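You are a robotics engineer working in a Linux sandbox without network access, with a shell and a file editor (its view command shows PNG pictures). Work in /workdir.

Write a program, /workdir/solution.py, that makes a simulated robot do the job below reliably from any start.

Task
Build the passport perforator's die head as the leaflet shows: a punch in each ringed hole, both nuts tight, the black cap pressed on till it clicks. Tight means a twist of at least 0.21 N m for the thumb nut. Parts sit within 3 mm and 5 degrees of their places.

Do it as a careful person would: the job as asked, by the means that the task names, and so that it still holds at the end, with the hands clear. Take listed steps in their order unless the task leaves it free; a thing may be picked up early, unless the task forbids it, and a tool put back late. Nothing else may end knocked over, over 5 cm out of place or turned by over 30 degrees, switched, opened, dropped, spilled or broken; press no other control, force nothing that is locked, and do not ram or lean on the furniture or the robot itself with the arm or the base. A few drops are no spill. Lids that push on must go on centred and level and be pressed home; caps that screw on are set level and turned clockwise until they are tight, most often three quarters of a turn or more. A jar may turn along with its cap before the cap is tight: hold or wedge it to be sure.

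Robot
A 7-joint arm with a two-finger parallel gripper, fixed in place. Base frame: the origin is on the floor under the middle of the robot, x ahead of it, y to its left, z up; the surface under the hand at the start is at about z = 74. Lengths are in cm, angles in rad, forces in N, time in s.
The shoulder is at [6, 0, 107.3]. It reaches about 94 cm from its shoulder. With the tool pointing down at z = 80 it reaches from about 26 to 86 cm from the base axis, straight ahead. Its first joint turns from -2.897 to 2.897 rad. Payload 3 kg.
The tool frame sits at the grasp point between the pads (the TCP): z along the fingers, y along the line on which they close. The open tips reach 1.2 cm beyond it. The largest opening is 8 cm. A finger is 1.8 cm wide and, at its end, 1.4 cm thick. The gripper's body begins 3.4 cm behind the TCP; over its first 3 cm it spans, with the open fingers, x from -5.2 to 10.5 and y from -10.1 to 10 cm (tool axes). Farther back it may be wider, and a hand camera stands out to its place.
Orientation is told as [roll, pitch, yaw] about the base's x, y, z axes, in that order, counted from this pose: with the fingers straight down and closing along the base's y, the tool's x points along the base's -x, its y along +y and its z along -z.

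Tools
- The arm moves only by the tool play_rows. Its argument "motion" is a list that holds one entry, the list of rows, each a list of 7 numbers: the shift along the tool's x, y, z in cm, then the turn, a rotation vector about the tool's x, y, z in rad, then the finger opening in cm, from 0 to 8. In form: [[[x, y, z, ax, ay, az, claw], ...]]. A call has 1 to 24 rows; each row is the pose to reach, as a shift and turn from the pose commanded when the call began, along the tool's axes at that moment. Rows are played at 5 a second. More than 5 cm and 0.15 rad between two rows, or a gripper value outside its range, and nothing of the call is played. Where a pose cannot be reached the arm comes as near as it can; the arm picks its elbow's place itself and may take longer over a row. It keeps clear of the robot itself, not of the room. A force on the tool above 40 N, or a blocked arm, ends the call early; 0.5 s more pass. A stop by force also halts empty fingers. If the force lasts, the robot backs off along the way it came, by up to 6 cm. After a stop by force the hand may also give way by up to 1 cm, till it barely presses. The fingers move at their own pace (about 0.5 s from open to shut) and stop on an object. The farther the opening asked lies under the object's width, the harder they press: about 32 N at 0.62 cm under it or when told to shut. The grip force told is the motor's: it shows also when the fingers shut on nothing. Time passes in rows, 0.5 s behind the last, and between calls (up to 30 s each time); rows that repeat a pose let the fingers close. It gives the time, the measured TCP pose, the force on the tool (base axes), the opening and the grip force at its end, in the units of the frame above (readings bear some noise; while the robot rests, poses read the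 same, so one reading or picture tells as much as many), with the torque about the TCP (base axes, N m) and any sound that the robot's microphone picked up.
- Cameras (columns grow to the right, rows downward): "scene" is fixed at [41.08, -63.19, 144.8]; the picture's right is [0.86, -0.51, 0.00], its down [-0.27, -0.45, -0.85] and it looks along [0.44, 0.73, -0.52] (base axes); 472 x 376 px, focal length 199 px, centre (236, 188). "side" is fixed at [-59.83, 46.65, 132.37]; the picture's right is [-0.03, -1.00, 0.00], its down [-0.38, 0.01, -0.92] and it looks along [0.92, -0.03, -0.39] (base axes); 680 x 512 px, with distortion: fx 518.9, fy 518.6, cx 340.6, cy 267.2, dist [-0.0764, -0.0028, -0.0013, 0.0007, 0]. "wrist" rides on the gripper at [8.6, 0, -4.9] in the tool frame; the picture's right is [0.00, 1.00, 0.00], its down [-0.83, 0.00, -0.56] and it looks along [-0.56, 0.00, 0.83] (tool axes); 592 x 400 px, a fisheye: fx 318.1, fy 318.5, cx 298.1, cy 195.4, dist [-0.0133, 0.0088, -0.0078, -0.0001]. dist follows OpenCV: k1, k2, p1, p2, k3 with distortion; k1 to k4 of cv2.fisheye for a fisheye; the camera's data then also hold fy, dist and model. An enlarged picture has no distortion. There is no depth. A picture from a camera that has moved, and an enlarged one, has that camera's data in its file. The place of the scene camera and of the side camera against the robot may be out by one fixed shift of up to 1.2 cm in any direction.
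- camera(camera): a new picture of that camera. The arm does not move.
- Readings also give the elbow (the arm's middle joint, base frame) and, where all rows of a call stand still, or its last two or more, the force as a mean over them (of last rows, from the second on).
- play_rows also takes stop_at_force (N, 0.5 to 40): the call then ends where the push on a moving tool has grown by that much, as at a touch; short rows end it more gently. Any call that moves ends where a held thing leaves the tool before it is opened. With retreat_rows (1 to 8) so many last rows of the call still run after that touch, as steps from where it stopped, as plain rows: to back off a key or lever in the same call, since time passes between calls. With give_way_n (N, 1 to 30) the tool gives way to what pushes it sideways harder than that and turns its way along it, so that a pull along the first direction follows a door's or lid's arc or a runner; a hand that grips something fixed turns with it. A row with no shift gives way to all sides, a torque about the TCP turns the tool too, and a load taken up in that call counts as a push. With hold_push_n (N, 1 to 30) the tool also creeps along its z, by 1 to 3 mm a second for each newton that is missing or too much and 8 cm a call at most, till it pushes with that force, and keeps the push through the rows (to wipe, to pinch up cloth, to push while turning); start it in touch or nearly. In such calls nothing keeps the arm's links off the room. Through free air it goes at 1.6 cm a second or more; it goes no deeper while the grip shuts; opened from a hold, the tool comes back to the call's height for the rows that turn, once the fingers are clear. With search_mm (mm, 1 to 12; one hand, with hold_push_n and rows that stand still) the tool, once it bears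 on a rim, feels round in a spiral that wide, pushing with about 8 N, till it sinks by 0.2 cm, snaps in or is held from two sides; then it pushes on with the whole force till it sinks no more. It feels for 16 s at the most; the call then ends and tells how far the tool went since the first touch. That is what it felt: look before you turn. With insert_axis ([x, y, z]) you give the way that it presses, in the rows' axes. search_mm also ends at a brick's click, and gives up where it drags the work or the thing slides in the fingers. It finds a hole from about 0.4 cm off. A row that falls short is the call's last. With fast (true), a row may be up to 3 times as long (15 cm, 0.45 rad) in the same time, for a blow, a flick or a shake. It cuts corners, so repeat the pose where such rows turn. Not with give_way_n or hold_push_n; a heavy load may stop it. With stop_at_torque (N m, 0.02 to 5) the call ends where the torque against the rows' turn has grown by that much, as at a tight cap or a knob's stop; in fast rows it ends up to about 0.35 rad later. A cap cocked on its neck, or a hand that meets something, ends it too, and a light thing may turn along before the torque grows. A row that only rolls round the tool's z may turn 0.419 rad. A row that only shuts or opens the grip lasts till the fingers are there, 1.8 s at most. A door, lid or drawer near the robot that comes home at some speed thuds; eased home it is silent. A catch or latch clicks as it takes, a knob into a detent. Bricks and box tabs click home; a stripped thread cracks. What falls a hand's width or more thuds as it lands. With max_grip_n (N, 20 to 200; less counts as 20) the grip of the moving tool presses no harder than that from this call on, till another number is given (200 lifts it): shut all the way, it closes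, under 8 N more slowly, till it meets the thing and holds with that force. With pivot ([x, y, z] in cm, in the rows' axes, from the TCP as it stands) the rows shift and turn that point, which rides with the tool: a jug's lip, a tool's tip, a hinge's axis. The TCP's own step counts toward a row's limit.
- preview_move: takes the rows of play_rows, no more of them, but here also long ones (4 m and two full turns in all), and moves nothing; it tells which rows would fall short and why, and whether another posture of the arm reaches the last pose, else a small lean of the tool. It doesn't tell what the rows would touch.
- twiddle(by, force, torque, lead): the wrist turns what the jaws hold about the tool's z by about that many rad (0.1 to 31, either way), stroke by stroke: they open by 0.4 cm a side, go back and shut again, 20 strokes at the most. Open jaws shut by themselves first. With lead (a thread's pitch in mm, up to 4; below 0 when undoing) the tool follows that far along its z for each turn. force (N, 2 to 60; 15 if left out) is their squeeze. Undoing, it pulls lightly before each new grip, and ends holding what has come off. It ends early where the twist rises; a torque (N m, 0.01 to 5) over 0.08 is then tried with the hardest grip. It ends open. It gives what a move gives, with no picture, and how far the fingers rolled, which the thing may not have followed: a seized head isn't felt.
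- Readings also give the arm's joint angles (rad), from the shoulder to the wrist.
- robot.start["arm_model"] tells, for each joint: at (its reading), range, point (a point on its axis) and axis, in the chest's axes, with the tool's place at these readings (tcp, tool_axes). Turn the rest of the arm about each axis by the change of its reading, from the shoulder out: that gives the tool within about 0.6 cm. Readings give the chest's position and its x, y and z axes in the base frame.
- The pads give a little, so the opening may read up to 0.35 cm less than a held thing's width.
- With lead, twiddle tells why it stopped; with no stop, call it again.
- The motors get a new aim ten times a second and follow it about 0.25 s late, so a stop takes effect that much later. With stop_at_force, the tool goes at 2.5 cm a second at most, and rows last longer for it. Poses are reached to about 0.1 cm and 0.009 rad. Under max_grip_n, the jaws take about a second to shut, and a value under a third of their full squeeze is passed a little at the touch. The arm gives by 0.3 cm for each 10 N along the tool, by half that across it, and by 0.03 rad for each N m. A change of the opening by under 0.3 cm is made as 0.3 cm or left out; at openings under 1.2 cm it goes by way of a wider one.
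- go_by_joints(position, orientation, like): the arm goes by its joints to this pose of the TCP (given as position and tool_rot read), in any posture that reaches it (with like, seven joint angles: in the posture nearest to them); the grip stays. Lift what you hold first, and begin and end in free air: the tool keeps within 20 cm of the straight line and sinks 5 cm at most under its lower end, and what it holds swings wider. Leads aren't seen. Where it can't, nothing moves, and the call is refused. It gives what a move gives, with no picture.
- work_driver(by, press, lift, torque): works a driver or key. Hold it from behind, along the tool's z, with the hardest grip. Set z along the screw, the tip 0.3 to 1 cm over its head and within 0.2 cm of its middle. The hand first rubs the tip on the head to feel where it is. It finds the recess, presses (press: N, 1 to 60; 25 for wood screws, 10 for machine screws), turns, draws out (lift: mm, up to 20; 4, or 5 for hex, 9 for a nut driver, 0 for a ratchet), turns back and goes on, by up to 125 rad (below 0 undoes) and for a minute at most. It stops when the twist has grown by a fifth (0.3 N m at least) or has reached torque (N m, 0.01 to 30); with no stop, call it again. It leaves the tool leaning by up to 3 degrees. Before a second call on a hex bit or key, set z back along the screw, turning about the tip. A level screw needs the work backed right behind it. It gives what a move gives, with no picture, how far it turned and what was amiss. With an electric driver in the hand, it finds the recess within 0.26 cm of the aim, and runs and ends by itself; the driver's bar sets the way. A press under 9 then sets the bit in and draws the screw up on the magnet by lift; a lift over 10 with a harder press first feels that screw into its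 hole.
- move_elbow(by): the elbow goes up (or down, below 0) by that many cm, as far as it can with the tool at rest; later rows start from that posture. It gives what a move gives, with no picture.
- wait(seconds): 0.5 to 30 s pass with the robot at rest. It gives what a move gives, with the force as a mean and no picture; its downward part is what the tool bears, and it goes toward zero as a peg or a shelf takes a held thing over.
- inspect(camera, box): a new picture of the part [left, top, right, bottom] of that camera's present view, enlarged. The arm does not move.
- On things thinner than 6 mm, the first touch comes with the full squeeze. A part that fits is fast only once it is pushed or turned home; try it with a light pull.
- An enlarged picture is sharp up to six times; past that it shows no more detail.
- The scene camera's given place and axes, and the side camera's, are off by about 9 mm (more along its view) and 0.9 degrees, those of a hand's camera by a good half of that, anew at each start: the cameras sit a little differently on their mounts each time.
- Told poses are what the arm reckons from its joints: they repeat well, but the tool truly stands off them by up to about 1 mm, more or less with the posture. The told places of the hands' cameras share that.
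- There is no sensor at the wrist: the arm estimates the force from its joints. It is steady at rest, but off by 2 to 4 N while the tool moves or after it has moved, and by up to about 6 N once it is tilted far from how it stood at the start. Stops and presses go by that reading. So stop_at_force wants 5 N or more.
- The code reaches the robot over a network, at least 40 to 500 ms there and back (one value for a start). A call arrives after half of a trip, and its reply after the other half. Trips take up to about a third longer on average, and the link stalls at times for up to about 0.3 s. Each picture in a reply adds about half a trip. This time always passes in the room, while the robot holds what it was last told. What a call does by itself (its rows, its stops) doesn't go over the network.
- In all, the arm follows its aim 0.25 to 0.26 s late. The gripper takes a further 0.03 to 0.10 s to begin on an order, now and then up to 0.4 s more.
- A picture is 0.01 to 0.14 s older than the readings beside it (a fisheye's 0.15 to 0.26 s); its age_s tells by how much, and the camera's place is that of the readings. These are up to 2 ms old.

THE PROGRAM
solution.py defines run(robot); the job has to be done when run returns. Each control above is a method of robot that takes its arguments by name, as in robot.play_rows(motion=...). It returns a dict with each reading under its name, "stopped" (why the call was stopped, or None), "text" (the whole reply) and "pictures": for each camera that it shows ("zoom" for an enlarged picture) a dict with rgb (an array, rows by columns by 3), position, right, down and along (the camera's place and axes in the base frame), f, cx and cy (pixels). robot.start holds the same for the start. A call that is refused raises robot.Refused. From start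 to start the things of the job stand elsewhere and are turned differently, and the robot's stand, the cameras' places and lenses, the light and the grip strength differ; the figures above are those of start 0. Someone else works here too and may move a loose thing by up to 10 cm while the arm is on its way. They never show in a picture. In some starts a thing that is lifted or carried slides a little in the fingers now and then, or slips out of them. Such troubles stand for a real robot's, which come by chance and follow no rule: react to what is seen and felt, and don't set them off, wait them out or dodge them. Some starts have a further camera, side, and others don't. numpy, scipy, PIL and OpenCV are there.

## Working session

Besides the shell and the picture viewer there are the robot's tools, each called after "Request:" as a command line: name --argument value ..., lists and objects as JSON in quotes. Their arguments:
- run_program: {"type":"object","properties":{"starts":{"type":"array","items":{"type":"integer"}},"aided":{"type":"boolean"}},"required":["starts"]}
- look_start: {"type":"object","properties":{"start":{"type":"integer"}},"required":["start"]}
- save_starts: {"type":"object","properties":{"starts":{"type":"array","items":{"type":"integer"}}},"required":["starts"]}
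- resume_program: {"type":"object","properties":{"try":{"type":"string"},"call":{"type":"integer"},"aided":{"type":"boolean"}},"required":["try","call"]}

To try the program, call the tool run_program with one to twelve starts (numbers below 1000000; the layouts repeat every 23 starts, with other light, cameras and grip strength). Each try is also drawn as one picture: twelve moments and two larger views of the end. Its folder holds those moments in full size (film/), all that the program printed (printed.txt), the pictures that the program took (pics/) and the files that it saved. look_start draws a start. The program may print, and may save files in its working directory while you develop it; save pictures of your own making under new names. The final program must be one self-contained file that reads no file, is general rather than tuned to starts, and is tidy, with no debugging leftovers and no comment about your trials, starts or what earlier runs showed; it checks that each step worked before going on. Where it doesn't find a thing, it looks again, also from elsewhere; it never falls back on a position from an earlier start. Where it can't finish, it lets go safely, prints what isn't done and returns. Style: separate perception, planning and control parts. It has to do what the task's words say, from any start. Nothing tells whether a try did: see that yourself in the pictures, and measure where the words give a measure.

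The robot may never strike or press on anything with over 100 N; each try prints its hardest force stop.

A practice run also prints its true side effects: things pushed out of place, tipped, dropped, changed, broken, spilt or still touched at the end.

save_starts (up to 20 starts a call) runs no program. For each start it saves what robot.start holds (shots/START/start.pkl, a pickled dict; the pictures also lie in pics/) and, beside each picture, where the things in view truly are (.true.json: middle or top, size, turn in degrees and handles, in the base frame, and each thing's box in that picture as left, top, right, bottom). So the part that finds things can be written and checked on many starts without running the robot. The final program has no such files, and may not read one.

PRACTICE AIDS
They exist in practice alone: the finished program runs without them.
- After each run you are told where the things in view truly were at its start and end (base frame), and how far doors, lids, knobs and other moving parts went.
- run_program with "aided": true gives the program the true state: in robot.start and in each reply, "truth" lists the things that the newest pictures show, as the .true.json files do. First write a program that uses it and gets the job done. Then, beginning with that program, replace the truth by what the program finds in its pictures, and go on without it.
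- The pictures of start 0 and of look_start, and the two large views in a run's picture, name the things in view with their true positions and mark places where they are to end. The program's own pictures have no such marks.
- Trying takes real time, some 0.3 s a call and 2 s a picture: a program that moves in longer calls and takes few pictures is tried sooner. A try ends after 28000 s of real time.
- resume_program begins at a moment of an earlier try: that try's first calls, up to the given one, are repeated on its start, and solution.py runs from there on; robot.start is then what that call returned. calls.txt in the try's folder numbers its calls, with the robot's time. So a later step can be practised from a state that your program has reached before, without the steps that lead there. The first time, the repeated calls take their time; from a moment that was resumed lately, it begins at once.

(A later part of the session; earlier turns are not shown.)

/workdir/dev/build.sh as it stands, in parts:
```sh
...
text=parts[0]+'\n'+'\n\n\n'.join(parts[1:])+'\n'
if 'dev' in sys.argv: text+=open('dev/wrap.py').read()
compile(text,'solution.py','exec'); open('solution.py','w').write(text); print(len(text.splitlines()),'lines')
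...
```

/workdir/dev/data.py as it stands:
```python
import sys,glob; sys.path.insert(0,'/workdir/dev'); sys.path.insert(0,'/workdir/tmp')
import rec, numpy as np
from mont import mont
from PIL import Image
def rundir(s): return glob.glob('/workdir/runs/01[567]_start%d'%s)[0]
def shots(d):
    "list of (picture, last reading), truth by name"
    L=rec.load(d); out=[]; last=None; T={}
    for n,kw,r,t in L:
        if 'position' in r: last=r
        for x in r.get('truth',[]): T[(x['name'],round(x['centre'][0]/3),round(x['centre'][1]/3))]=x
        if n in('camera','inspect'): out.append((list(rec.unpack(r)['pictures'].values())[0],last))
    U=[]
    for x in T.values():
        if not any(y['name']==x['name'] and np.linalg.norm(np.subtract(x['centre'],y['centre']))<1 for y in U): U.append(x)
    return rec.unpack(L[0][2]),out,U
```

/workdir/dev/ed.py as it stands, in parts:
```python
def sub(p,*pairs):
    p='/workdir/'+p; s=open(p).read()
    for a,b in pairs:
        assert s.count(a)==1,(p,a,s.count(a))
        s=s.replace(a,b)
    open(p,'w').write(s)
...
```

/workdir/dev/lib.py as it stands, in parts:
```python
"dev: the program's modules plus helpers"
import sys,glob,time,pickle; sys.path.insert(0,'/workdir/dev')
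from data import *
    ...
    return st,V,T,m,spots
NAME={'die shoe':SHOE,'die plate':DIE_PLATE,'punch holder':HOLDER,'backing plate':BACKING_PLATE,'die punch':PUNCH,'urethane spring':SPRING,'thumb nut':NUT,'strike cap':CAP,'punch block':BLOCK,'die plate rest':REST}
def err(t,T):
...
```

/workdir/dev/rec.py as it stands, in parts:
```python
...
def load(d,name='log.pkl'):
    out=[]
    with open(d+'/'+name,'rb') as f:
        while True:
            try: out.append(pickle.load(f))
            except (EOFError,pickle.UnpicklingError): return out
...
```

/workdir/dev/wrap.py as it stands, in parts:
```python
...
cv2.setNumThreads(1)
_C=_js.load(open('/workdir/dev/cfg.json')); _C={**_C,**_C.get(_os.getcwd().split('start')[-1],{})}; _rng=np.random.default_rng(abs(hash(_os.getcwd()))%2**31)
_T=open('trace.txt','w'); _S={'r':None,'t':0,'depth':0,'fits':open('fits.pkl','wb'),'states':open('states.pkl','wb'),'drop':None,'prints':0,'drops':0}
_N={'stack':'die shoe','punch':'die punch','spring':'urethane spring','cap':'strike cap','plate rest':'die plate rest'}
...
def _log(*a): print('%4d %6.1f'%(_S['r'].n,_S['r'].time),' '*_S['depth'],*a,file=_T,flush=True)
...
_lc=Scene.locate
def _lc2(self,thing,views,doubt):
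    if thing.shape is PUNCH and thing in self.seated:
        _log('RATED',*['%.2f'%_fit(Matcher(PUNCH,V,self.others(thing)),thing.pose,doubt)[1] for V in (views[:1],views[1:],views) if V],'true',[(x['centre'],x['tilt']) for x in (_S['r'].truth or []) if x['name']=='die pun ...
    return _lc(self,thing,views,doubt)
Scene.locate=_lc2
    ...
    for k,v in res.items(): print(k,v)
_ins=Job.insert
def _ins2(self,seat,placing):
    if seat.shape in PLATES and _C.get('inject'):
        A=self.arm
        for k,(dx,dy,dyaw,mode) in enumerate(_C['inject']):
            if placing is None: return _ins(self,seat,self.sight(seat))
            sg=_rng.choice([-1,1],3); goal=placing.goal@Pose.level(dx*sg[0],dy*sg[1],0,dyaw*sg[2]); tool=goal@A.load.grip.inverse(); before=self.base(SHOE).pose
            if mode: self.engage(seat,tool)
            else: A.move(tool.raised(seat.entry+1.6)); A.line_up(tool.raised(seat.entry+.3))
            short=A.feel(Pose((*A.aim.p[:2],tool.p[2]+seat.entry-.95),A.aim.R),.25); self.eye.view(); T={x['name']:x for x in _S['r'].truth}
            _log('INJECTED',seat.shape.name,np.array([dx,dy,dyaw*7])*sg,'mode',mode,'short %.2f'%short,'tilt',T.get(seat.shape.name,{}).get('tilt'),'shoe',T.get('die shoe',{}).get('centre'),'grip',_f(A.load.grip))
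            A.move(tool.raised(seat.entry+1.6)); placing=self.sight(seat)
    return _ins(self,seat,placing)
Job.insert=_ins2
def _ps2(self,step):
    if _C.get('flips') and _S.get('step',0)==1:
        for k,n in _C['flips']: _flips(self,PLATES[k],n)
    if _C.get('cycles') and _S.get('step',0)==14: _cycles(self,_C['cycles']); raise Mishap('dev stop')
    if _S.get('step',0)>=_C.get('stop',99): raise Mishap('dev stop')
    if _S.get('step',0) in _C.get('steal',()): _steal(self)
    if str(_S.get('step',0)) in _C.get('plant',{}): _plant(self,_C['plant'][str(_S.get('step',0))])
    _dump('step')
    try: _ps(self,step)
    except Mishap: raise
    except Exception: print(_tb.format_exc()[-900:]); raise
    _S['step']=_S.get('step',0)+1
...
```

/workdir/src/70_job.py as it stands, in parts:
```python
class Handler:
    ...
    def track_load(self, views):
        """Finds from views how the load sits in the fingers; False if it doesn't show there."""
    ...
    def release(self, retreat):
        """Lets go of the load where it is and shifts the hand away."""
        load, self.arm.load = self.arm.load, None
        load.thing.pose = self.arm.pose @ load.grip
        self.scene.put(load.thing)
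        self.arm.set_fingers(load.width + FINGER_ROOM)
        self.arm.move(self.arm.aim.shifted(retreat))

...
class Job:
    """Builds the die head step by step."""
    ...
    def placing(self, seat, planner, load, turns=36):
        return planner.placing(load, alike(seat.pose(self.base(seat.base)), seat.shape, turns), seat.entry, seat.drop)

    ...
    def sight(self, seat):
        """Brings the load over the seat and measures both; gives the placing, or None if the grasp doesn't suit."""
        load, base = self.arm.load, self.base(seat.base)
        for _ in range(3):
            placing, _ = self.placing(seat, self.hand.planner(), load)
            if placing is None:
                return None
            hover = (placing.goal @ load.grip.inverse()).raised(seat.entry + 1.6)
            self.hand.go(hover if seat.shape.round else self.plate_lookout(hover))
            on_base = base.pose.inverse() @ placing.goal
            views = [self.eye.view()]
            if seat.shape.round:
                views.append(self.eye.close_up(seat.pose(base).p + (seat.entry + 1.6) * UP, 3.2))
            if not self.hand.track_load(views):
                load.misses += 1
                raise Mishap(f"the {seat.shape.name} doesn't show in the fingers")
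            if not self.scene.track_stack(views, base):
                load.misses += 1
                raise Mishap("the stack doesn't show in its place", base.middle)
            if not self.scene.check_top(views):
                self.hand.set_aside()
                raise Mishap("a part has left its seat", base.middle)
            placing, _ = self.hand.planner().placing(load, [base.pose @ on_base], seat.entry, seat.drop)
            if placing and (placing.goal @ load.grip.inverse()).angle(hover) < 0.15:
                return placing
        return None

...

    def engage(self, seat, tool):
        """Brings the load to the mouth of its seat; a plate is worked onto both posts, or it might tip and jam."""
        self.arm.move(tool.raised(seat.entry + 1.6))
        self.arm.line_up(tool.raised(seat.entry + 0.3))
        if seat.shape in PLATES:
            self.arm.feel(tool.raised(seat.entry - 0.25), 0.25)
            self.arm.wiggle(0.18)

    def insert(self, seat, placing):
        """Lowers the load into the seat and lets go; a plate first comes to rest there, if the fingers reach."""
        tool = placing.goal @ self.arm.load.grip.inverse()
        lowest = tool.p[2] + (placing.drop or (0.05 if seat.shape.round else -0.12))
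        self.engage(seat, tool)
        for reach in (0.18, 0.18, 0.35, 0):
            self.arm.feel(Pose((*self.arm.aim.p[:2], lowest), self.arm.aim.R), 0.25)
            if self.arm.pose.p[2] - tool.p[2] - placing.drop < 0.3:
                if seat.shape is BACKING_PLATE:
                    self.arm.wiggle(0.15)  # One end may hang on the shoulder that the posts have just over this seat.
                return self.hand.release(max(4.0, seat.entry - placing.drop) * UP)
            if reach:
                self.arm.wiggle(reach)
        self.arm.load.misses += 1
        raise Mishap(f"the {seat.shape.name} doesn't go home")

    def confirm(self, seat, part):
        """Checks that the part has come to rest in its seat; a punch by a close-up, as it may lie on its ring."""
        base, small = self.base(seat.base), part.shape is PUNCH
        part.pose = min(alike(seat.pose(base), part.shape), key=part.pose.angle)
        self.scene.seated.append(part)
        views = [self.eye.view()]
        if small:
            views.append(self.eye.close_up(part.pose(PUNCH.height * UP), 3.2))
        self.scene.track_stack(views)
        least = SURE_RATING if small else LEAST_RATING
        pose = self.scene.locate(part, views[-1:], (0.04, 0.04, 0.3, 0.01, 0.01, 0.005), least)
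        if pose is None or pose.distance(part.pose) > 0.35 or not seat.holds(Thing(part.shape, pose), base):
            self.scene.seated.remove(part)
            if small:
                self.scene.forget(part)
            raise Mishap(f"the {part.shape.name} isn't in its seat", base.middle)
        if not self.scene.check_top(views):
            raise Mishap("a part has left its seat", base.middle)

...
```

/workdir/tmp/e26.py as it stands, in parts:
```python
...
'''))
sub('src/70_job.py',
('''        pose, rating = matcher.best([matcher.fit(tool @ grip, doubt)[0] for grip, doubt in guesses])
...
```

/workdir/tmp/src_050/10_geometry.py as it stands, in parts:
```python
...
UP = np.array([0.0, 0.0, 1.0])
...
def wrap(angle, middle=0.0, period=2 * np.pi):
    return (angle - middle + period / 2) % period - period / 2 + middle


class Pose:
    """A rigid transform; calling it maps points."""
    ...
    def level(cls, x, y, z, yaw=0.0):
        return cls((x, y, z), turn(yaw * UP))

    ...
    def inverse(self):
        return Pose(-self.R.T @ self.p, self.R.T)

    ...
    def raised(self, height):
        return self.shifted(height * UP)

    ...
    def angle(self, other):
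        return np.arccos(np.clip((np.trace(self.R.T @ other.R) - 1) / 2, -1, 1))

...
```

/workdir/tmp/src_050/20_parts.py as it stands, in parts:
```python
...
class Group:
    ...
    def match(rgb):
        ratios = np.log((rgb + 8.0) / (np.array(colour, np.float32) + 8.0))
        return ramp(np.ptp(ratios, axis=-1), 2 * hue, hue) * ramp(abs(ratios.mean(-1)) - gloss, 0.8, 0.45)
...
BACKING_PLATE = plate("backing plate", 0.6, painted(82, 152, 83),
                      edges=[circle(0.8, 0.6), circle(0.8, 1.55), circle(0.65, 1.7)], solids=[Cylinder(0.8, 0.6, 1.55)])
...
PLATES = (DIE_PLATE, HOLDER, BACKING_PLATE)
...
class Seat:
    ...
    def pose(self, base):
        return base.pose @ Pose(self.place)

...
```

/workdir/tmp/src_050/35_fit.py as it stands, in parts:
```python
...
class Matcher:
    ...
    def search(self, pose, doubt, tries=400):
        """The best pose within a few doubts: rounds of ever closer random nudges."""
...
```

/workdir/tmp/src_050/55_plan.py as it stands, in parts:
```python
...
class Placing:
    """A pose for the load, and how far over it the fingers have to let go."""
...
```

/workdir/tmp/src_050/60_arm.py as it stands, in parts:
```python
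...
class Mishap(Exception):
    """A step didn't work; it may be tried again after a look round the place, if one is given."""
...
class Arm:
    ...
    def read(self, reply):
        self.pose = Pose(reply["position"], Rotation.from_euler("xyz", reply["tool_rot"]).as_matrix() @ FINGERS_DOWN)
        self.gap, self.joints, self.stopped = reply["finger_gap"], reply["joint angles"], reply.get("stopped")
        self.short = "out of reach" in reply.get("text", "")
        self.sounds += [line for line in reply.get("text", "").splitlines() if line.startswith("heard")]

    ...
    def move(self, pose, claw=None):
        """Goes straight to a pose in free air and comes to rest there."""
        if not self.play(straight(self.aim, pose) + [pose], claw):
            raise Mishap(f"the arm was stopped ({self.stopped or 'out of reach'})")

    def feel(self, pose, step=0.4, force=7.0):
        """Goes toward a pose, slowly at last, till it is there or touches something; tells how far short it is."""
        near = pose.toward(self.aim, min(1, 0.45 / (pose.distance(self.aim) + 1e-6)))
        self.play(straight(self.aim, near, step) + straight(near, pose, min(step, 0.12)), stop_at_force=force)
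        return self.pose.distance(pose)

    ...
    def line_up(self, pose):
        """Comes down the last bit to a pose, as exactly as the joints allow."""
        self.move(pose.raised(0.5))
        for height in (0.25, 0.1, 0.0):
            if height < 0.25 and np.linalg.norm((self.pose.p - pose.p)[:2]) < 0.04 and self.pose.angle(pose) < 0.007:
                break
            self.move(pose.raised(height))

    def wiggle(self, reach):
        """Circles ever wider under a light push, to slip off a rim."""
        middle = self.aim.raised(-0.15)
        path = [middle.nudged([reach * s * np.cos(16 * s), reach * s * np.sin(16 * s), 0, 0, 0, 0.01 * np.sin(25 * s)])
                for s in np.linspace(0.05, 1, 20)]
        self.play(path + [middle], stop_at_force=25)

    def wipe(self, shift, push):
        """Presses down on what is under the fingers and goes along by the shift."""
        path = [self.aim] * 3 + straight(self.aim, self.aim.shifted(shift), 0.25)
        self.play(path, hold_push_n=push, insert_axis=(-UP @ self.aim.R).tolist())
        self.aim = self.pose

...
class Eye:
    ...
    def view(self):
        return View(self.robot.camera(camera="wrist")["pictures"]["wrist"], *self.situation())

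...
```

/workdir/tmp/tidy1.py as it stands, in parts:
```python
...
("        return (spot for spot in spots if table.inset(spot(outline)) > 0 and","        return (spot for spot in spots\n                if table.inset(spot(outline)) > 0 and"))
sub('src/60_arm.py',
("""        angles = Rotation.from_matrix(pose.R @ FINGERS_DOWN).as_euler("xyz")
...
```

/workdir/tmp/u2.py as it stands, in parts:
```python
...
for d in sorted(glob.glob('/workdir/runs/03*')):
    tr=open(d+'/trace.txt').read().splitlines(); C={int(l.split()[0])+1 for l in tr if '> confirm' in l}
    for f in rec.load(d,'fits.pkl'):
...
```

```bash
cd /workdir && for s in 1 2 5 8; do echo == $s; grep "INJECTED\|MISHAP" runs/051_start$s/trace.txt | cut -c1-190 | head -30; done
```

```text
== 1
  41   88.8       MISHAP the die plate slipped out of the fingers
  70  163.1   INJECTED die plate [0 0 0] mode 1 short 0.04 tilt 1 shoe [24.6, 44.4, 78.5] grip [0.   0.05 0.94]/[ 0.    0.   -0.17]
  80  180.1   INJECTED die plate [-0.    0.1  -0.08] mode 1 short 0.18 tilt 7 shoe [24.6, 44.4, 78.5] grip [0.   0.05 0.94]/[ 0.    0.01 -0.17]
  81  181.7   MISHAP the die plate slipped out of the fingers
 109  239.4   INJECTED die plate [0 0 0] mode 1 short 0.02 tilt 0 shoe [24.6, 44.3, 78.5] grip [-0.98 -0.    1.38]/[ 3.14 -0.    0.  ]
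 119  257.0   INJECTED die plate [-0.    0.1   0.08] mode 1 short 0.21 tilt 7 shoe [24.6, 44.3, 78.5] grip [-0.98 -0.    1.39]/[-3.14 -0.    0.  ]
 128  268.8   INJECTED die plate [0.   0.1  0.08] mode 0 short 0.09 tilt 6 shoe [24.6, 44.3, 78.5] grip [-0.93 -0.    1.53]/[-3.14 -0.13  0.  ]
 138  286.4   INJECTED die plate [ 0.   -0.13  0.1 ] mode 1 short 0.14 tilt 7 shoe [24.6, 44.4, 78.5] grip [-0.86 -0.01  1.64]/[-3.14 -0.24 -0.  ]
 148  303.2   INJECTED die plate [ 0.19 -0.   -0.  ] mode 1 short 0.05 tilt 0 shoe [24.6, 44.4, 78.5] grip [-0.92 -0.01  1.52]/[-3.14 -0.12  0.  ]
 158  320.2   INJECTED die plate [0.  0.2 0. ] mode 1 short 0.05 tilt 5 shoe [24.6, 44.4, 78.5] grip [-0.92 -0.    1.52]/[-3.14 -0.13  0.  ]
 160  323.5     MISHAP the die plate slipped out of the fingers
 176  370.0       MISHAP the die plate slipped out of the fingers
 204  431.1   INJECTED die plate [0 0 0] mode 1 short 0.08 tilt 1 shoe [24.6, 44.3, 78.5] grip [-0.96 -0.    1.4 ]/[-0.    0.01 -0.01]
 216  449.9   INJECTED die plate [-0.    0.1  -0.08] mode 1 short 0.04 tilt 0 shoe [24.6, 44.3, 78.5] grip [-0.96 -0.    1.4 ]/[ 0.    0.01 -0.01]
 226  463.2   INJECTED die plate [ 0.   -0.1   0.08] mode 0 short 0.36 tilt 7 shoe [24.6, 44.3, 78.5] grip [-0.96  0.    1.41]/[-0.  0. -0.]
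 237  481.2   INJECTED die plate [-0.   -0.13  0.1 ] mode 1 short 0.26 tilt 7 shoe [24.6, 44.3, 78.5] grip [-0.91 -0.    1.54]/[ 0.    0.13 -0.  ]
 247  497.7   INJECTED die plate [ 0.19 -0.   -0.  ] mode 1 short 0.14 tilt 2 shoe [24.6, 44.3, 78.5] grip [-0.84 -0.01  1.66]/[ 0.    0.25 -0.  ]
 257  515.1   INJECTED die plate [-0.  -0.2 -0. ] mode 1 short 0.12 tilt 0 shoe [24.6, 44.3, 78.5] grip [-0.75 -0.01  1.75]/[0.   0.32 0.  ]
 259  518.3     MISHAP the die plate slipped out of the fingers
 286  576.1   INJECTED die plate [0 0 0] mode 1 short 0.06 tilt 0 shoe [24.6, 44.4, 78.5] grip [-1.01 -0.    1.41]/[ 0.   -0.01 -0.  ]
 296  593.3   INJECTED die plate [-0.   -0.1  -0.08] mode 1 short 0.03 tilt 1 shoe [24.6, 44.4, 78.5] grip [-1.01 -0.    1.41]/[ 0.   -0.01  0.  ]
 306  605.5   INJECTED die plate [-0.    0.1   0.08] mode 0 short 0.94 tilt 0 shoe [24.6, 44.4, 78.5] grip [-1.    0.    1.45]/[-0.    0.02 -0.  ]
 316  623.1   INJECTED die plate [-0.    0.13  0.1 ] mode 1 short 0.07 tilt 6 shoe [24.6, 44.4, 78.5] grip [-1.01  0.    1.43]/[-0.    0.01 -0.  ]
 328  642.3   INJECTED die plate [-0.19 -0.    0.  ] mode 1 short 0.01 tilt 2 shoe [24.6, 44.4, 78.5] grip [-1.02 -0.    1.32]/[ 0.   -0.12  0.01]
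 342  664.0   INJECTED die plate [-0.  -0.2  0. ] mode 1 short 0.03 tilt 1 shoe [24.6, 44.4, 78.5] grip [-1.05 -0.    1.55]/[0.   0.05 0.  ]
 344  667.4     MISHAP the die plate slipped out of the fingers
 361  717.6       MISHAP the die plate slipped out of the fingers
 387  776.1   INJECTED die plate [0 0 0] mode 1 short 0.02 tilt 1 shoe [24.6, 44.3, 78.5] grip [-0.99  0.    1.35]/[ 0.  0. -0.]
 397  793.3   INJECTED die plate [-0.    0.1   0.08] mode 1 short 0.09 tilt 6 shoe [24.6, 44.3, 78.5] grip [-0.99  0.    1.35]/[ 0.    0.01 -0.  ]
 405  803.8   INJECTED die plate [-0.    0.1   0.08] mode 0 short 0.87 tilt 2 shoe [24.6, 44.3, 78.5] grip [-1.02 -0.    1.24]/[ 0.  -0.1 -0. ]
== 2
  53  107.7   INJECTED die plate [0 0 0] mode 1 short 0.07 tilt 0 shoe [49.7, 37.3, 78.5] grip [-0.82  0.    1.6 ]/[ 3.14 -0.15  0.01]
  65  125.8   INJECTED die plate [ 0.   -0.1   0.08] mode 1 short 0.02 tilt 0 shoe [49.7, 37.4, 78.5] grip [-0.82  0.    1.6 ]/[ 3.14 -0.15  0.  ]
  73  136.4   INJECTED die plate [-0.    0.1  -0.08] mode 0 short 0.11 tilt 6 shoe [49.7, 37.4, 78.5] grip [-0.81 -0.    1.62]/[-3.14 -0.16  0.  ]
  85  154.6   INJECTED die plate [-0.    0.13 -0.1 ] mode 1 short 0.09 tilt 7 shoe [49.7, 37.4, 78.5] grip [-0.86  0.    1.53]/[ 3.14 -0.06  0.01]
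  95  171.4   INJECTED die plate [0.19 0.   0.  ] mode 1 short 0.05 tilt 0 shoe [49.7, 37.4, 78.5] grip [-0.9  -0.    1.42]/[3.14 0.06 0.  ]
 105  187.0   INJECTED die plate [ 0.   0.2 -0. ] mode 1 short 0.09 tilt 2 shoe [49.7, 37.4, 78.5] grip [-0.91  0.    1.44]/[3.14 0.05 0.  ]
 115  202.7   INJECTED die plate [ 0.1  -0.09  0.07] mode 1 short 0.04 tilt 1 shoe [49.7, 37.4, 78.5] grip [-0.91 -0.    1.45]/[3.14 0.03 0.  ]
 125  219.4   INJECTED die plate [0.   0.13 0.1 ] mode 1 short 0.24 tilt 7 shoe [49.7, 37.4, 78.5] grip [-0.91 -0.    1.47]/[3.14 0.01 0.  ]
 133  229.8   INJECTED die plate [-0.    0.13  0.1 ] mode 0 short 0.22 tilt 7 shoe [49.7, 37.4, 78.5] grip [-0.87  0.    1.59]/[ 3.14 -0.1   0.  ]
== 5
  57  105.3   INJECTED die plate [0 0 0] mode 1 short 0.06 tilt 0 shoe [57.0, 34.5, 78.5] grip [-1.   -0.    1.33]/[ 0.  0. -0.]
  68  121.9   INJECTED die plate [ 0.   -0.1   0.08] mode 1 short 0.36 tilt 7 shoe [57.0, 34.5, 78.5] grip [-1.   -0.    1.33]/[ 0.  0. -0.]
  76  131.5   INJECTED die plate [-0.    0.1   0.08] mode 0 short 0.03 tilt 0 shoe [57.0, 34.5, 78.5] grip [-0.95 -0.    1.45]/[-0.    0.12 -0.  ]
  88  148.8   INJECTED die plate [-0.   -0.13  0.1 ] mode 1 short 0.34 tilt 7 shoe [57.0, 34.5, 78.5] grip [-0.95 -0.    1.46]/[-0.    0.12 -0.  ]
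 100  166.1   INJECTED die plate [ 0.19  0.   -0.  ] mode 1 short 0.16 tilt 0 shoe [57.0, 34.5, 78.5] grip [-0.88 -0.    1.6 ]/[-0.    0.23 -0.  ]
 112  183.4   INJECTED die plate [-0.  -0.2 -0. ] mode 1 short 0.12 tilt 5 shoe [56.9, 34.6, 78.5] grip [-0.85 -0.    1.61]/[-0.    0.24 -0.  ]
== 8
  56  119.3   INJECTED die plate [0 0 0] mode 1 short 0.05 tilt 0 shoe [43.3, 38.9, 78.5] grip [0.04 0.08 0.86]/[-3.14  0.    0.26]
  66  134.0    MISHAP the die plate slipped out of the fingers
  94  196.1   INJECTED die plate [0 0 0] mode 1 short 0.05 tilt 0 shoe [43.3, 38.9, 78.5] grip [-0.97  0.    1.38]/[-3.14 -0.02 -0.  ]
 105  214.2   INJECTED die plate [-0.    0.1   0.08] mode 1 short 0.07 tilt 1 shoe [43.3, 38.9, 78.5] grip [-0.97  0.    1.39]/[ 3.14 -0.02  0.  ]
 113  224.8   INJECTED die plate [ 0.   -0.1   0.08] mode 0 short 0.03 tilt 6 shoe [43.3, 38.9, 78.5] grip [-0.97  0.    1.39]/[-3.14 -0.01  0.  ]
 125  244.2   INJECTED die plate [0.   0.13 0.1 ] mode 1 short 0.12 tilt 8 shoe [43.3, 38.9, 78.5] grip [-1.01  0.01  1.28]/[-3.14  0.09  0.01]
 137  263.7   INJECTED die plate [-0.19  0.   -0.  ] mode 1 short 0.08 tilt 1 shoe [43.3, 38.9, 78.5] grip [-0.96  0.01  1.47]/[-3.14 -0.07  0.  ]
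 147  281.0   INJECTED die plate [-0.  -0.2 -0. ] mode 1 short 0.05 tilt 2 shoe [43.3, 38.9, 78.5] grip [-0.96  0.01  1.48]/[-3.14 -0.07  0.  ]
 157  297.9   INJECTED die plate [-0.1  -0.09 -0.07] mode 1 short 0.05 tilt 1 shoe [43.3, 38.9, 78.5] grip [-0.92  0.    1.79]/[-3.14 -0.1   0.  ]
 167  315.6   INJECTED die plate [-0.   -0.13 -0.1 ] mode 1 short 0.33 tilt 7 shoe [43.3, 38.9, 78.5] grip [-0.91  0.    1.82]/[-3.14 -0.13  0.  ]
 168  317.1   MISHAP the die plate slipped out of the fingers
 196  376.9   INJECTED die plate [0 0 0] mode 1 short 0.04 tilt 0 shoe [43.2, 38.9, 78.5] grip [-1.    0.    1.37]/[-0. -0. -0.]
 208  395.8   INJECTED die plate [ 0.    0.1  -0.08] mode 1 short 0.31 tilt 7 shoe [43.2, 38.9, 78.5] grip [-1.    0.    1.37]/[-0.   -0.   -0.01]
 217  407.7   INJECTED die plate [ 0.   -0.1  -0.08] mode 0 short 0.04 tilt 1 shoe [43.2, 38.9, 78.5] grip [-0.95 -0.    1.5 ]/[ 0.    0.12 -0.  ]
 227  424.7   INJECTED die plate [ 0.    0.13 -0.1 ] mode 1 short 0.15 tilt 8 shoe [43.2, 38.9, 78.5] grip [-0.94  0.    1.54]/[-0.    0.14 -0.01]
 239  444.3   INJECTED die plate [ 0.19  0.   -0.  ] mode 1 short 0.05 tilt 0 shoe [43.2, 38.9, 78.5] grip [-0.84 -0.01  1.75]/[-0.    0.31  0.  ]
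 251  463.9   INJECTED die plate [-0.  -0.2  0. ] mode 1 short 0.10 tilt 0 shoe [43.2, 38.9, 78.5] grip [-0.84 -0.01  1.75]/[-0.    0.31  0.  ]
```

```bash
cd /workdir && cat > tmp/c8.py <<'EOF'
import sys,glob,re; sys.path.insert(0,'/workdir/dev')
from lib import *
import rec
rows=[]
for run in sorted(glob.glob('/workdir/runs/0[345]*')):
    if '051_' in run: continue
    try: F=rec.load(run,'fits.pkl'); tr=open(run+'/trace.txt').read().splitlines()
    except Exception: continue
    for i,l in enumerate(tr):
        m=re.match(r'\s*(\d+)\s+\S+\s+> insert (die plate|punch holder|backing plate)',l)
        if not m: continue
        n=int(m[1]); went=[x for x in tr[max(0,i-14):i] if ' went ' in x]
        if not went: continue
        w=np.array(re.search(r'went \[([^\]]*)\]',went[-1])[1].split(),float)
        seg=[]
        for x in tr[i+1:i+30]:
            seg.append(x)
            if '> confirm' in x or 'MISHAP' in x: break
        if 'MISHAP' in seg[-1]: print(run[-12:],n,seg[-1].strip()); continue
        f=[f for f in F if f['caller']=='track_stack' and f['n']>n]
        if not f: continue
        f=f[0]; st=[x for x in tr[max(0,i-5):i] if re.search(r' stack die shoe',x)]
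        if not st: continue
        p=np.array(re.search(r'\[([^\]]*)\] (\S+)',st[-1])[1].split(),float); yaw=float(re.search(r'\[([^\]]*)\] (\S+)',st[-1])[2])
        S=Pose.level(*p,yaw); side=S.inverse()(w)[1]; P=Pose(*f['pose']); d=S.inverse()(P.p); dy=wrap(P.yaw-yaw,0,np.pi)
        rows.append((['die plate','punch holder','backing plate'].index(m[2]),side,*d,dy*7,sum('wiggle' in x for x in seg)-(m[2][0]=='b')))
R=np.array(rows); print(len(R))
for k in range(3):
    r=R[R[:,0]==k]; s=np.sign(r[:,1]); print(k,len(r),'side',abs(r[:,1]).mean().round(1),'dx sd',r[:,2].std().round(3),'dy*s mean/sd',(r[:,3]*s).mean().round(3),(r[:,3]*s).std().round(3),'dz',r[:,4].mean().round(3),'yaw*7 sd',r[:,5].std().round(3),'worst',np.sort(np.hypot(r[:,2],abs(r[:,3])+abs(r[:,5])))[-5:],'wiggles',(r[:,6]>0).sum())
EOF
export OMP_NUM_THREADS=1 OPENBLAS_NUM_THREADS=1; timeout 500 python tmp/c8.py
```

```text
/030_start32 131 143  372.2    MISHAP the punch holder doesn't go home
/032_start48 94 104  204.7    MISHAP the punch holder doesn't go home
/033_start43 100 112  221.9    MISHAP the punch holder doesn't go home
/036_start55 62 74  170.3    MISHAP the die plate doesn't go home
s/039_start3 45 46  104.8    MISHAP the die plate slipped out of the fingers
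s/044_start8 342 352  919.3    MISHAP the punch holder doesn't go home
s/045_start2 191 201  549.9    MISHAP the die plate doesn't go home
s/045_start2 204 214  578.9    MISHAP the die plate doesn't go home
/046_start86 283 293  637.7    MISHAP the backing plate doesn't go home
/047_start92 106 116  227.0    MISHAP the punch holder doesn't go home
s/050_start1 56 66  149.3    MISHAP the die plate doesn't go home
424
0 138 side 8.0 dx sd 0.035 dy*s mean/sd 0.004 0.035 dz 0.051 yaw*7 sd 0.018 worst [0.117 0.119 0.124 0.138 0.14 ] wiggles 36
1 134 side 9.7 dx sd 0.037 dy*s mean/sd -0.004 0.035 dz 0.057 yaw*7 sd 0.018 worst [0.11  0.111 0.112 0.114 0.132] wiggles 36
2 152 side 6.9 dx sd 0.04 dy*s mean/sd 0.013 0.037 dz -0.004 yaw*7 sd 0.023 worst [0.126 0.128 0.141 0.192 0.256] wiggles 8
```

```bash
cd /workdir && for c in "030_start32 131" "032_start48 94" "033_start43 100" "036_start55 62" "044_start8 342" "045_start2 191" "046_start86 283" "047_start92 106"; do set -- $c; echo == $c; awk -v n=$2 '$1>=n-1 && $1<=n+22' runs/$1/trace.txt | grep "feel\|MISHAP\|  = \|fit stack\|revised\|lined" | cut -c1-150 | head -11; done
```

```text
== 030_start32 131
 131  338.5    fit stack 0.71 d [ 0.03  0.01 -0.05] [ 0.  0. -0.] err 
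 131  338.5   = drop 0.00 [52.7  58.99 78.83]/[ 0.   -0.    2.35] grip [-0.99 -0.01  1.26]/[ 0. -0.  0.]
 136  346.8    lined [-0.05 -0.01 -0.04] [-0.   -0.02 -0.02]
 137  352.1    feel e [0.02 0.   0.31] stopped in row 20: the force on the tool changed b
 139  358.7    feel e [-0.03  0.01  0.28] 
 141  365.4    feel e [0.01 0.02 0.28] 
 143  372.2    feel e [-0.02 -0.02  0.28] stopped in row 3: the force on the tool changed by
 143  372.2    MISHAP the punch holder doesn't go home
 146  375.9    fit stack 0.71 d [-0.05 -0.01 -0.04] [0. 0. 0.] err 
 146  375.9   = drop 0.00 [52.64 58.97 78.84]/[ 0.   -0.    2.36] grip [-0.99 -0.01  1.49]/[0.   0.01 0.  ]
 150  382.8    lined [0.   0.02 0.13] [ 0.03 -0.01  0.02]
== 032_start48 94
  94  178.3    fit stack 0.73 d [ 0.09 -0.05 -0.06] [0.   0.   0.01] err [ 0.19  0.01 -0.06]
  94  178.3   = drop 0.00 [49.9  37.41 78.83]/[ 0.    0.   -2.57] grip [ 0.01 -0.    1.31]/[ 0. -0.  0.]
  97  182.7    lined [-0.02  0.    0.21] [ 0.   -0.01  0.02]
  98  184.5    feel e [ 0.01 -0.03  3.81] stopped in row 6: the force on the tool changed by
 100  191.7    feel e [-0.05  0.03  2.  ] stopped in row 9: the force on the tool changed by
 102  198.4    feel e [-0.04  0.    0.74] stopped in row 7: the force on the tool changed by
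 104  204.7    feel e [0.01 0.01 0.51] stopped in row 5: the force on the tool changed by
 104  204.7    MISHAP the punch holder doesn't go home
 107  207.8    fit stack 0.74 d [-0.12  0.08  0.07] [ 0. -0. -0.] err [0.08 0.08 0.07]
 107  207.8   = drop 0.00 [49.79 37.49 78.96]/[ 0.    0.   -2.57] grip [-0.03 -0.    1.31]/[ 0.   -0.06 -0.  ]
 110  212.3    lined [0.   0.01 0.31] [-0.01  0.   -0.01]
== 033_start43 100
 100  190.3    fit stack 0.74 d [ 0.   -0.02 -0.  ] [-0. -0.  0.] err [-0.01  0.03 -0.  ]
 100  190.3   = drop 0.00 [47.88 44.03 78.89]/[-0.   0.   2.5] grip [-0.03 -0.    1.3 ]/[-0. -0. -0.]
 105  197.2    lined [ 0.07 -0.04  0.  ] [-0.    0.02  0.02]
 106  202.1    feel e [0.01 0.05 0.55] stopped in row 20: the force on the tool changed b
 108  208.6    feel e [-0.05 -0.02  0.52] stopped in row 5: the force on the tool changed by
 110  215.2    feel e [ 0.01 -0.01  0.51] stopped in row 5: the force on the tool changed by
 112  221.9    feel e [-0.01  0.02  0.5 ] stopped in row 5: the force on the tool changed by
 112  221.9    MISHAP the punch holder doesn't go home
 115  225.3    fit stack 0.74 d [-0.03 -0.   -0.02] [-0. -0.  0.] err [-0.05  0.02 -0.02]
 115  225.3   = drop 0.00 [47.84 44.04 78.87]/[-0.   0.   2.5] grip [-0.04 -0.    1.8 ]/[-0.   -0.01 -0.  ]
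 119  231.1    lined [ 0.01 -0.02  0.09] [ 0.02  0.01 -0.01]
== 036_start55 62
  62  139.8    fit stack 0.67 d [-0.04  0.03 -0.05] [-0.  0. -0.] err 
  62  139.8   = drop 0.45 [52.61 59.01 75.75]/[-0.    0.    2.35] grip [-0.96  0.01  1.27]/[ 3.14 -0.01  0.  ]
  67  147.3    lined [-0.05 -0.01  0.01] [-0.02 -0.02  0.01]
  68  150.8    feel e [0.03 0.02 4.46] stopped in row 14: the force on the tool changed b
  70  157.2    feel e [-0.01  0.    4.45] stopped in row 3: the force on the tool changed by
  72  163.9    feel e [-0.01  0.01  3.99] stopped in row 4: the force on the tool changed by
  74  170.3    feel e [0.   0.02 3.88] stopped in row 3: the force on the tool changed by
  74  170.3    MISHAP the die plate doesn't go home
  77  173.8    fit stack 0.67 d [ 0.01 -0.   -0.06] [-0.  0. -0.] err 
  77  173.8   = drop 0.45 [52.62 59.01 75.74]/[-0.    0.    2.35] grip [-0.91  0.01  1.46]/[-3.14 -0.11  0.  ]
  82  181.3    lined [-0.    0.03  0.01] [0.03 0.03 0.04]
== 044_start8 342
 342  889.7    fit stack 0.74 d [ 0.05 -0.   -0.  ] [-0. -0. -0.] err [ 0.08 -0.02 -0.  ]
 342  889.7   = drop 0.00 [43.38 38.9  78.87]/[-0.    0.    2.29] grip [0.07 0.   1.22]/[ 0.  0. -0.]
 345  895.0    lined [0.02 0.   0.19] [-0.02  0.03 -0.03]
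 346  899.7    feel e [-0.02 -0.01  0.63] stopped in row 20: the force on the tool changed b
 348  906.1    feel e [-0.01 -0.02  0.61] stopped in row 4: the force on the tool changed by
 350  912.6    feel e [-0.02 -0.02  0.61] stopped in row 4: the force on the tool changed by
 352  919.3    feel e [ 0.01 -0.01  0.6 ] stopped in row 5: the force on the tool changed by
 352  919.3    MISHAP the punch holder doesn't go home
 355  922.8    fit stack 0.73 d [ 0.01 -0.04  0.03] [-0.    0.    0.01] err [ 0.09 -0.03  0.03]
 355  922.8   = drop 0.00 [43.4  38.91 78.9 ]/[0.  0.  2.3] grip [0.08 0.   1.61]/[ 0. -0. -0.]
 360  930.3    lined [ 0.07  0.04 -0.01] [-0.04  0.02 -0.01]
== 045_start2 191
 191  523.5    fit stack 0.57 d [ 0.   -0.11 -0.04] [ 0.    0.   -0.02] err [ 0.02 -0.1  -0.04]
 191  523.5   = drop 0.45 [49.71 37.3  75.75]/[0.   0.   0.55] grip [-0.79 -0.    1.61]/[ 3.14 -0.15 -0.  ]
 194  527.8    lined [ 0.02 -0.01  0.22] [ 0.01 -0.05  0.02]
 195  530.2    feel e [-0.03  0.08  5.73] stopped in row 8: the force on the tool changed by
 197  536.4    feel e [0.   0.01 5.68] stopped in row 3: the force on the tool changed by
 199  542.5    feel e [ 0.01 -0.02  5.67] stopped in row 3: the force on the tool changed by
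 201  549.9    feel e [-0.01  0.    3.85] stopped in row 10: the force on the tool changed b
 201  549.9    MISHAP the die plate doesn't go home
 204  553.1    fit stack 0.52 d [ 0.01 -0.01 -0.08] [-0.    0.    0.01] err [ 0.03 -0.01 -0.08]
 204  553.1   = drop 0.45 [49.72 37.29 75.71]/[0.   0.   0.56] grip [-0.73  0.    1.71]/[ 3.14 -0.24 -0.  ]
 207  557.5    lined [ 0.   -0.01  0.29] [ 0.02 -0.   -0.02]
== 046_start86 283
 283  607.3    fit stack 0.58 d [-0.05  0.04 -0.05] [ 0. -0. -0.] err 
 283  607.3   = drop 0.00 [34.92 51.77 80.83]/[-0.   -0.    2.33] grip [-0.04  0.01  1.3 ]/[3.14 0.   0.01]
 286  613.1    lined [ 0.   -0.02  0.28] [0.04 0.03 0.04]
 287  616.8    feel e [-0.06 -0.05  0.52] stopped in row 14: the force on the tool changed b
 289  623.8    feel e [-0.02  0.01  0.52] stopped in row 5: the force on the tool changed by
 291  630.7    feel e [-0.   -0.01  0.52] stopped in row 5: the force on the tool changed by
 293  637.7    feel e [0.   0.   0.51] stopped in row 5: the force on the tool changed by
 293  637.7    MISHAP the backing plate doesn't go home
 296  640.9    fit stack 0.58 d [ 0.    0.04 -0.06] [ 0. -0.  0.] err 
 296  640.9   = drop 0.00 [34.92 51.78 80.82]/[-0.   -0.    2.33] grip [-0.06  0.01  1.67]/[ 3.14 -0.    0.01]
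 299  646.7    lined [0.02 0.03 0.25] [-0.05  0.03 -0.01]
== 047_start92 106
 106  200.7    fit stack 0.74 d [-0.07  0.05 -0.03] [0. 0. 0.] err 
 106  200.7   = drop 0.00 [41.54 42.3  78.85]/[ 0.    0.   -0.77] grip [-0.55 -0.    1.25]/[ 3.14 -0.    0.  ]
 109  205.3    lined [0.02 0.01 0.23] [ 0.03 -0.01 -0.02]
 110  208.6    feel e [ 0.04 -0.04  2.01] stopped in row 14: the force on the tool changed b
 112  214.5    feel e [0.   0.01 1.99] stopped in row 3: the force on the tool changed by
 114  220.5    feel e [-0.01  0.    1.99] stopped in row 3: the force on the tool changed by
 116  227.0    feel e [ 0.02 -0.01  1.1 ] stopped in row 6: the force on the tool changed by
 116  227.0    MISHAP the punch holder doesn't go home
 119  230.1    fit stack 0.72 d [ 0.04  0.01 -0.03] [0. 0. 0.] err 
 119  230.1   = drop 0.00 [41.57 42.3  78.85]/[ 0.    0.   -0.77] grip [-0.47 -0.    1.28]/[ 3.14 -0.1   0.  ]
 123  235.6    lined [-0.01  0.    0.04] [-0.    0.   -0.05]
```

```bash
cd /workdir && python - <<'EOF'
import sys,re,json; sys.path.insert(0,'dev')
from ed import sub
s=open('src/70_job.py').read()
a=s.index('    def engage(self, seat, tool):'); b=s.index('    def confirm(self, seat, part):')
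s=s[:a]+'''    def insert(self, seat, placing):
        """Lowers the load into the seat and lets go; a plate first comes to rest there, if the fingers reach."""
        load = self.arm.load
        mouth = (placing.goal @ load.grip.inverse()).raised(seat.entry)
        self.arm.move(mouth.raised(1.6))
        self.arm.line_up(mouth.raised(0.3))
        started = seat.shape.round or self.start_on_posts(mouth)
        home = (placing.goal @ load.grip.inverse()).p[2] + placing.drop
        beyond = 0.0 if placing.drop else -0.05 if seat.shape.round else 0.12
        if not started or not self.arm.sink(home - beyond, beyond + 0.3):
            load.misses += 1
            raise Mishap(f"the {seat.shape.name} doesn't go home")
        if seat.shape is BACKING_PLATE:
            self.arm.wiggle(0.15)  # One end may hang on the shoulder that the posts have just over this seat.
        self.hand.release(max(4.0, seat.entry - placing.drop) * UP)

    def start_on_posts(self, mouth):
        """Lowers a plate a little way onto the posts; False if it tips on one of them, since it would then jam."""
        grip = self.arm.load.grip
        sunk_in = self.arm.sink(mouth.p[2] - 0.6, 0.25)
        self.hand.track_load([self.eye.view()])
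        return sunk_in and self.arm.load.grip.angle(grip) < 0.035

'''+s[b:]
open('src/70_job.py','w').write(s)
sub('src/60_arm.py',('''    def wipe(self, shift, push):''','''    def sink(self, height, slack):
        """Feels straight down to a height and wiggles where it sticks; False if it stays higher by the slack."""
        for reach in (0.18, 0.18, 0.35, 0):
            self.feel(Pose((*self.aim.p[:2], height), self.aim.R), 0.25)
            if self.pose.p[2] < height + slack:
                return True
            if reach:
                self.wiggle(reach)
        return False

    def wipe(self, shift, push):'''))
s=open('dev/wrap.py').read()
a=s.index('_ins=Job.insert'); b=s.index('def _ps2(self,step):')
s=s[:a]+'''_ins=Job.insert
def _ins2(self,seat,placing):
    k=_S.get(seat,0); _S[seat]=k+1
    if seat.shape in PLATES and k<len(_C.get('inject',())):
        e=np.array(_C['inject'][k])*_rng.choice([-1,1],3); placing=Placing(placing.goal@Pose.level(e[0],e[1],0,e[2]/7),placing.drop); _log('INJECTED',seat.shape.name,e)
    return _ins(self,seat,placing)
Job.insert=_ins2
_sp=Job.start_on_posts
def _sp2(self,mouth):
    g=self.arm.load.grip; r=_sp(self,mouth); L=self.arm.load
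    _log('MOUTH',L.thing.shape.name,r,'turned %.3f'%L.grip.angle(g),'slid',L.grip.p-g.p,'true tilt',[x['tilt'] for x in (_S['r'].truth or []) if x['name']==L.thing.shape.name]); return r
Job.start_on_posts=_sp2
'''+s[b:]
s=s.replace("def _lc2(self,thing,views,doubt):","def _lc2(self,thing,views,doubt,*a):").replace("return _lc(self,thing,views,doubt)","return _lc(self,thing,views,doubt,*a)")
open('dev/wrap.py','w').write(s)
json.dump({'inject':[[0,.12,.09]],'stop':14,'topple':[7,11],'1':{'topple':[6,12]},'3':{'topple':[8,10]},'8':{'topple':[5,12]},'20':{'topple':[9,12]}},open('dev/cfg.json','w'))
EOF
dev/build.sh dev; python -c "
import re
s=open('/workdir/src/10_geometry.py').read(); i=s.index('def angle'); print(s[i:i+200])"
```

```text
2756 lines
def angle(self, other):
        return np.arccos(np.clip((np.trace(self.R.T @ other.R) - 1) / 2, -1, 1))

    @property
    def yaw(self):
        return np.arctan2(self.R[1, 0], self.R[0, 0])

    @p
```

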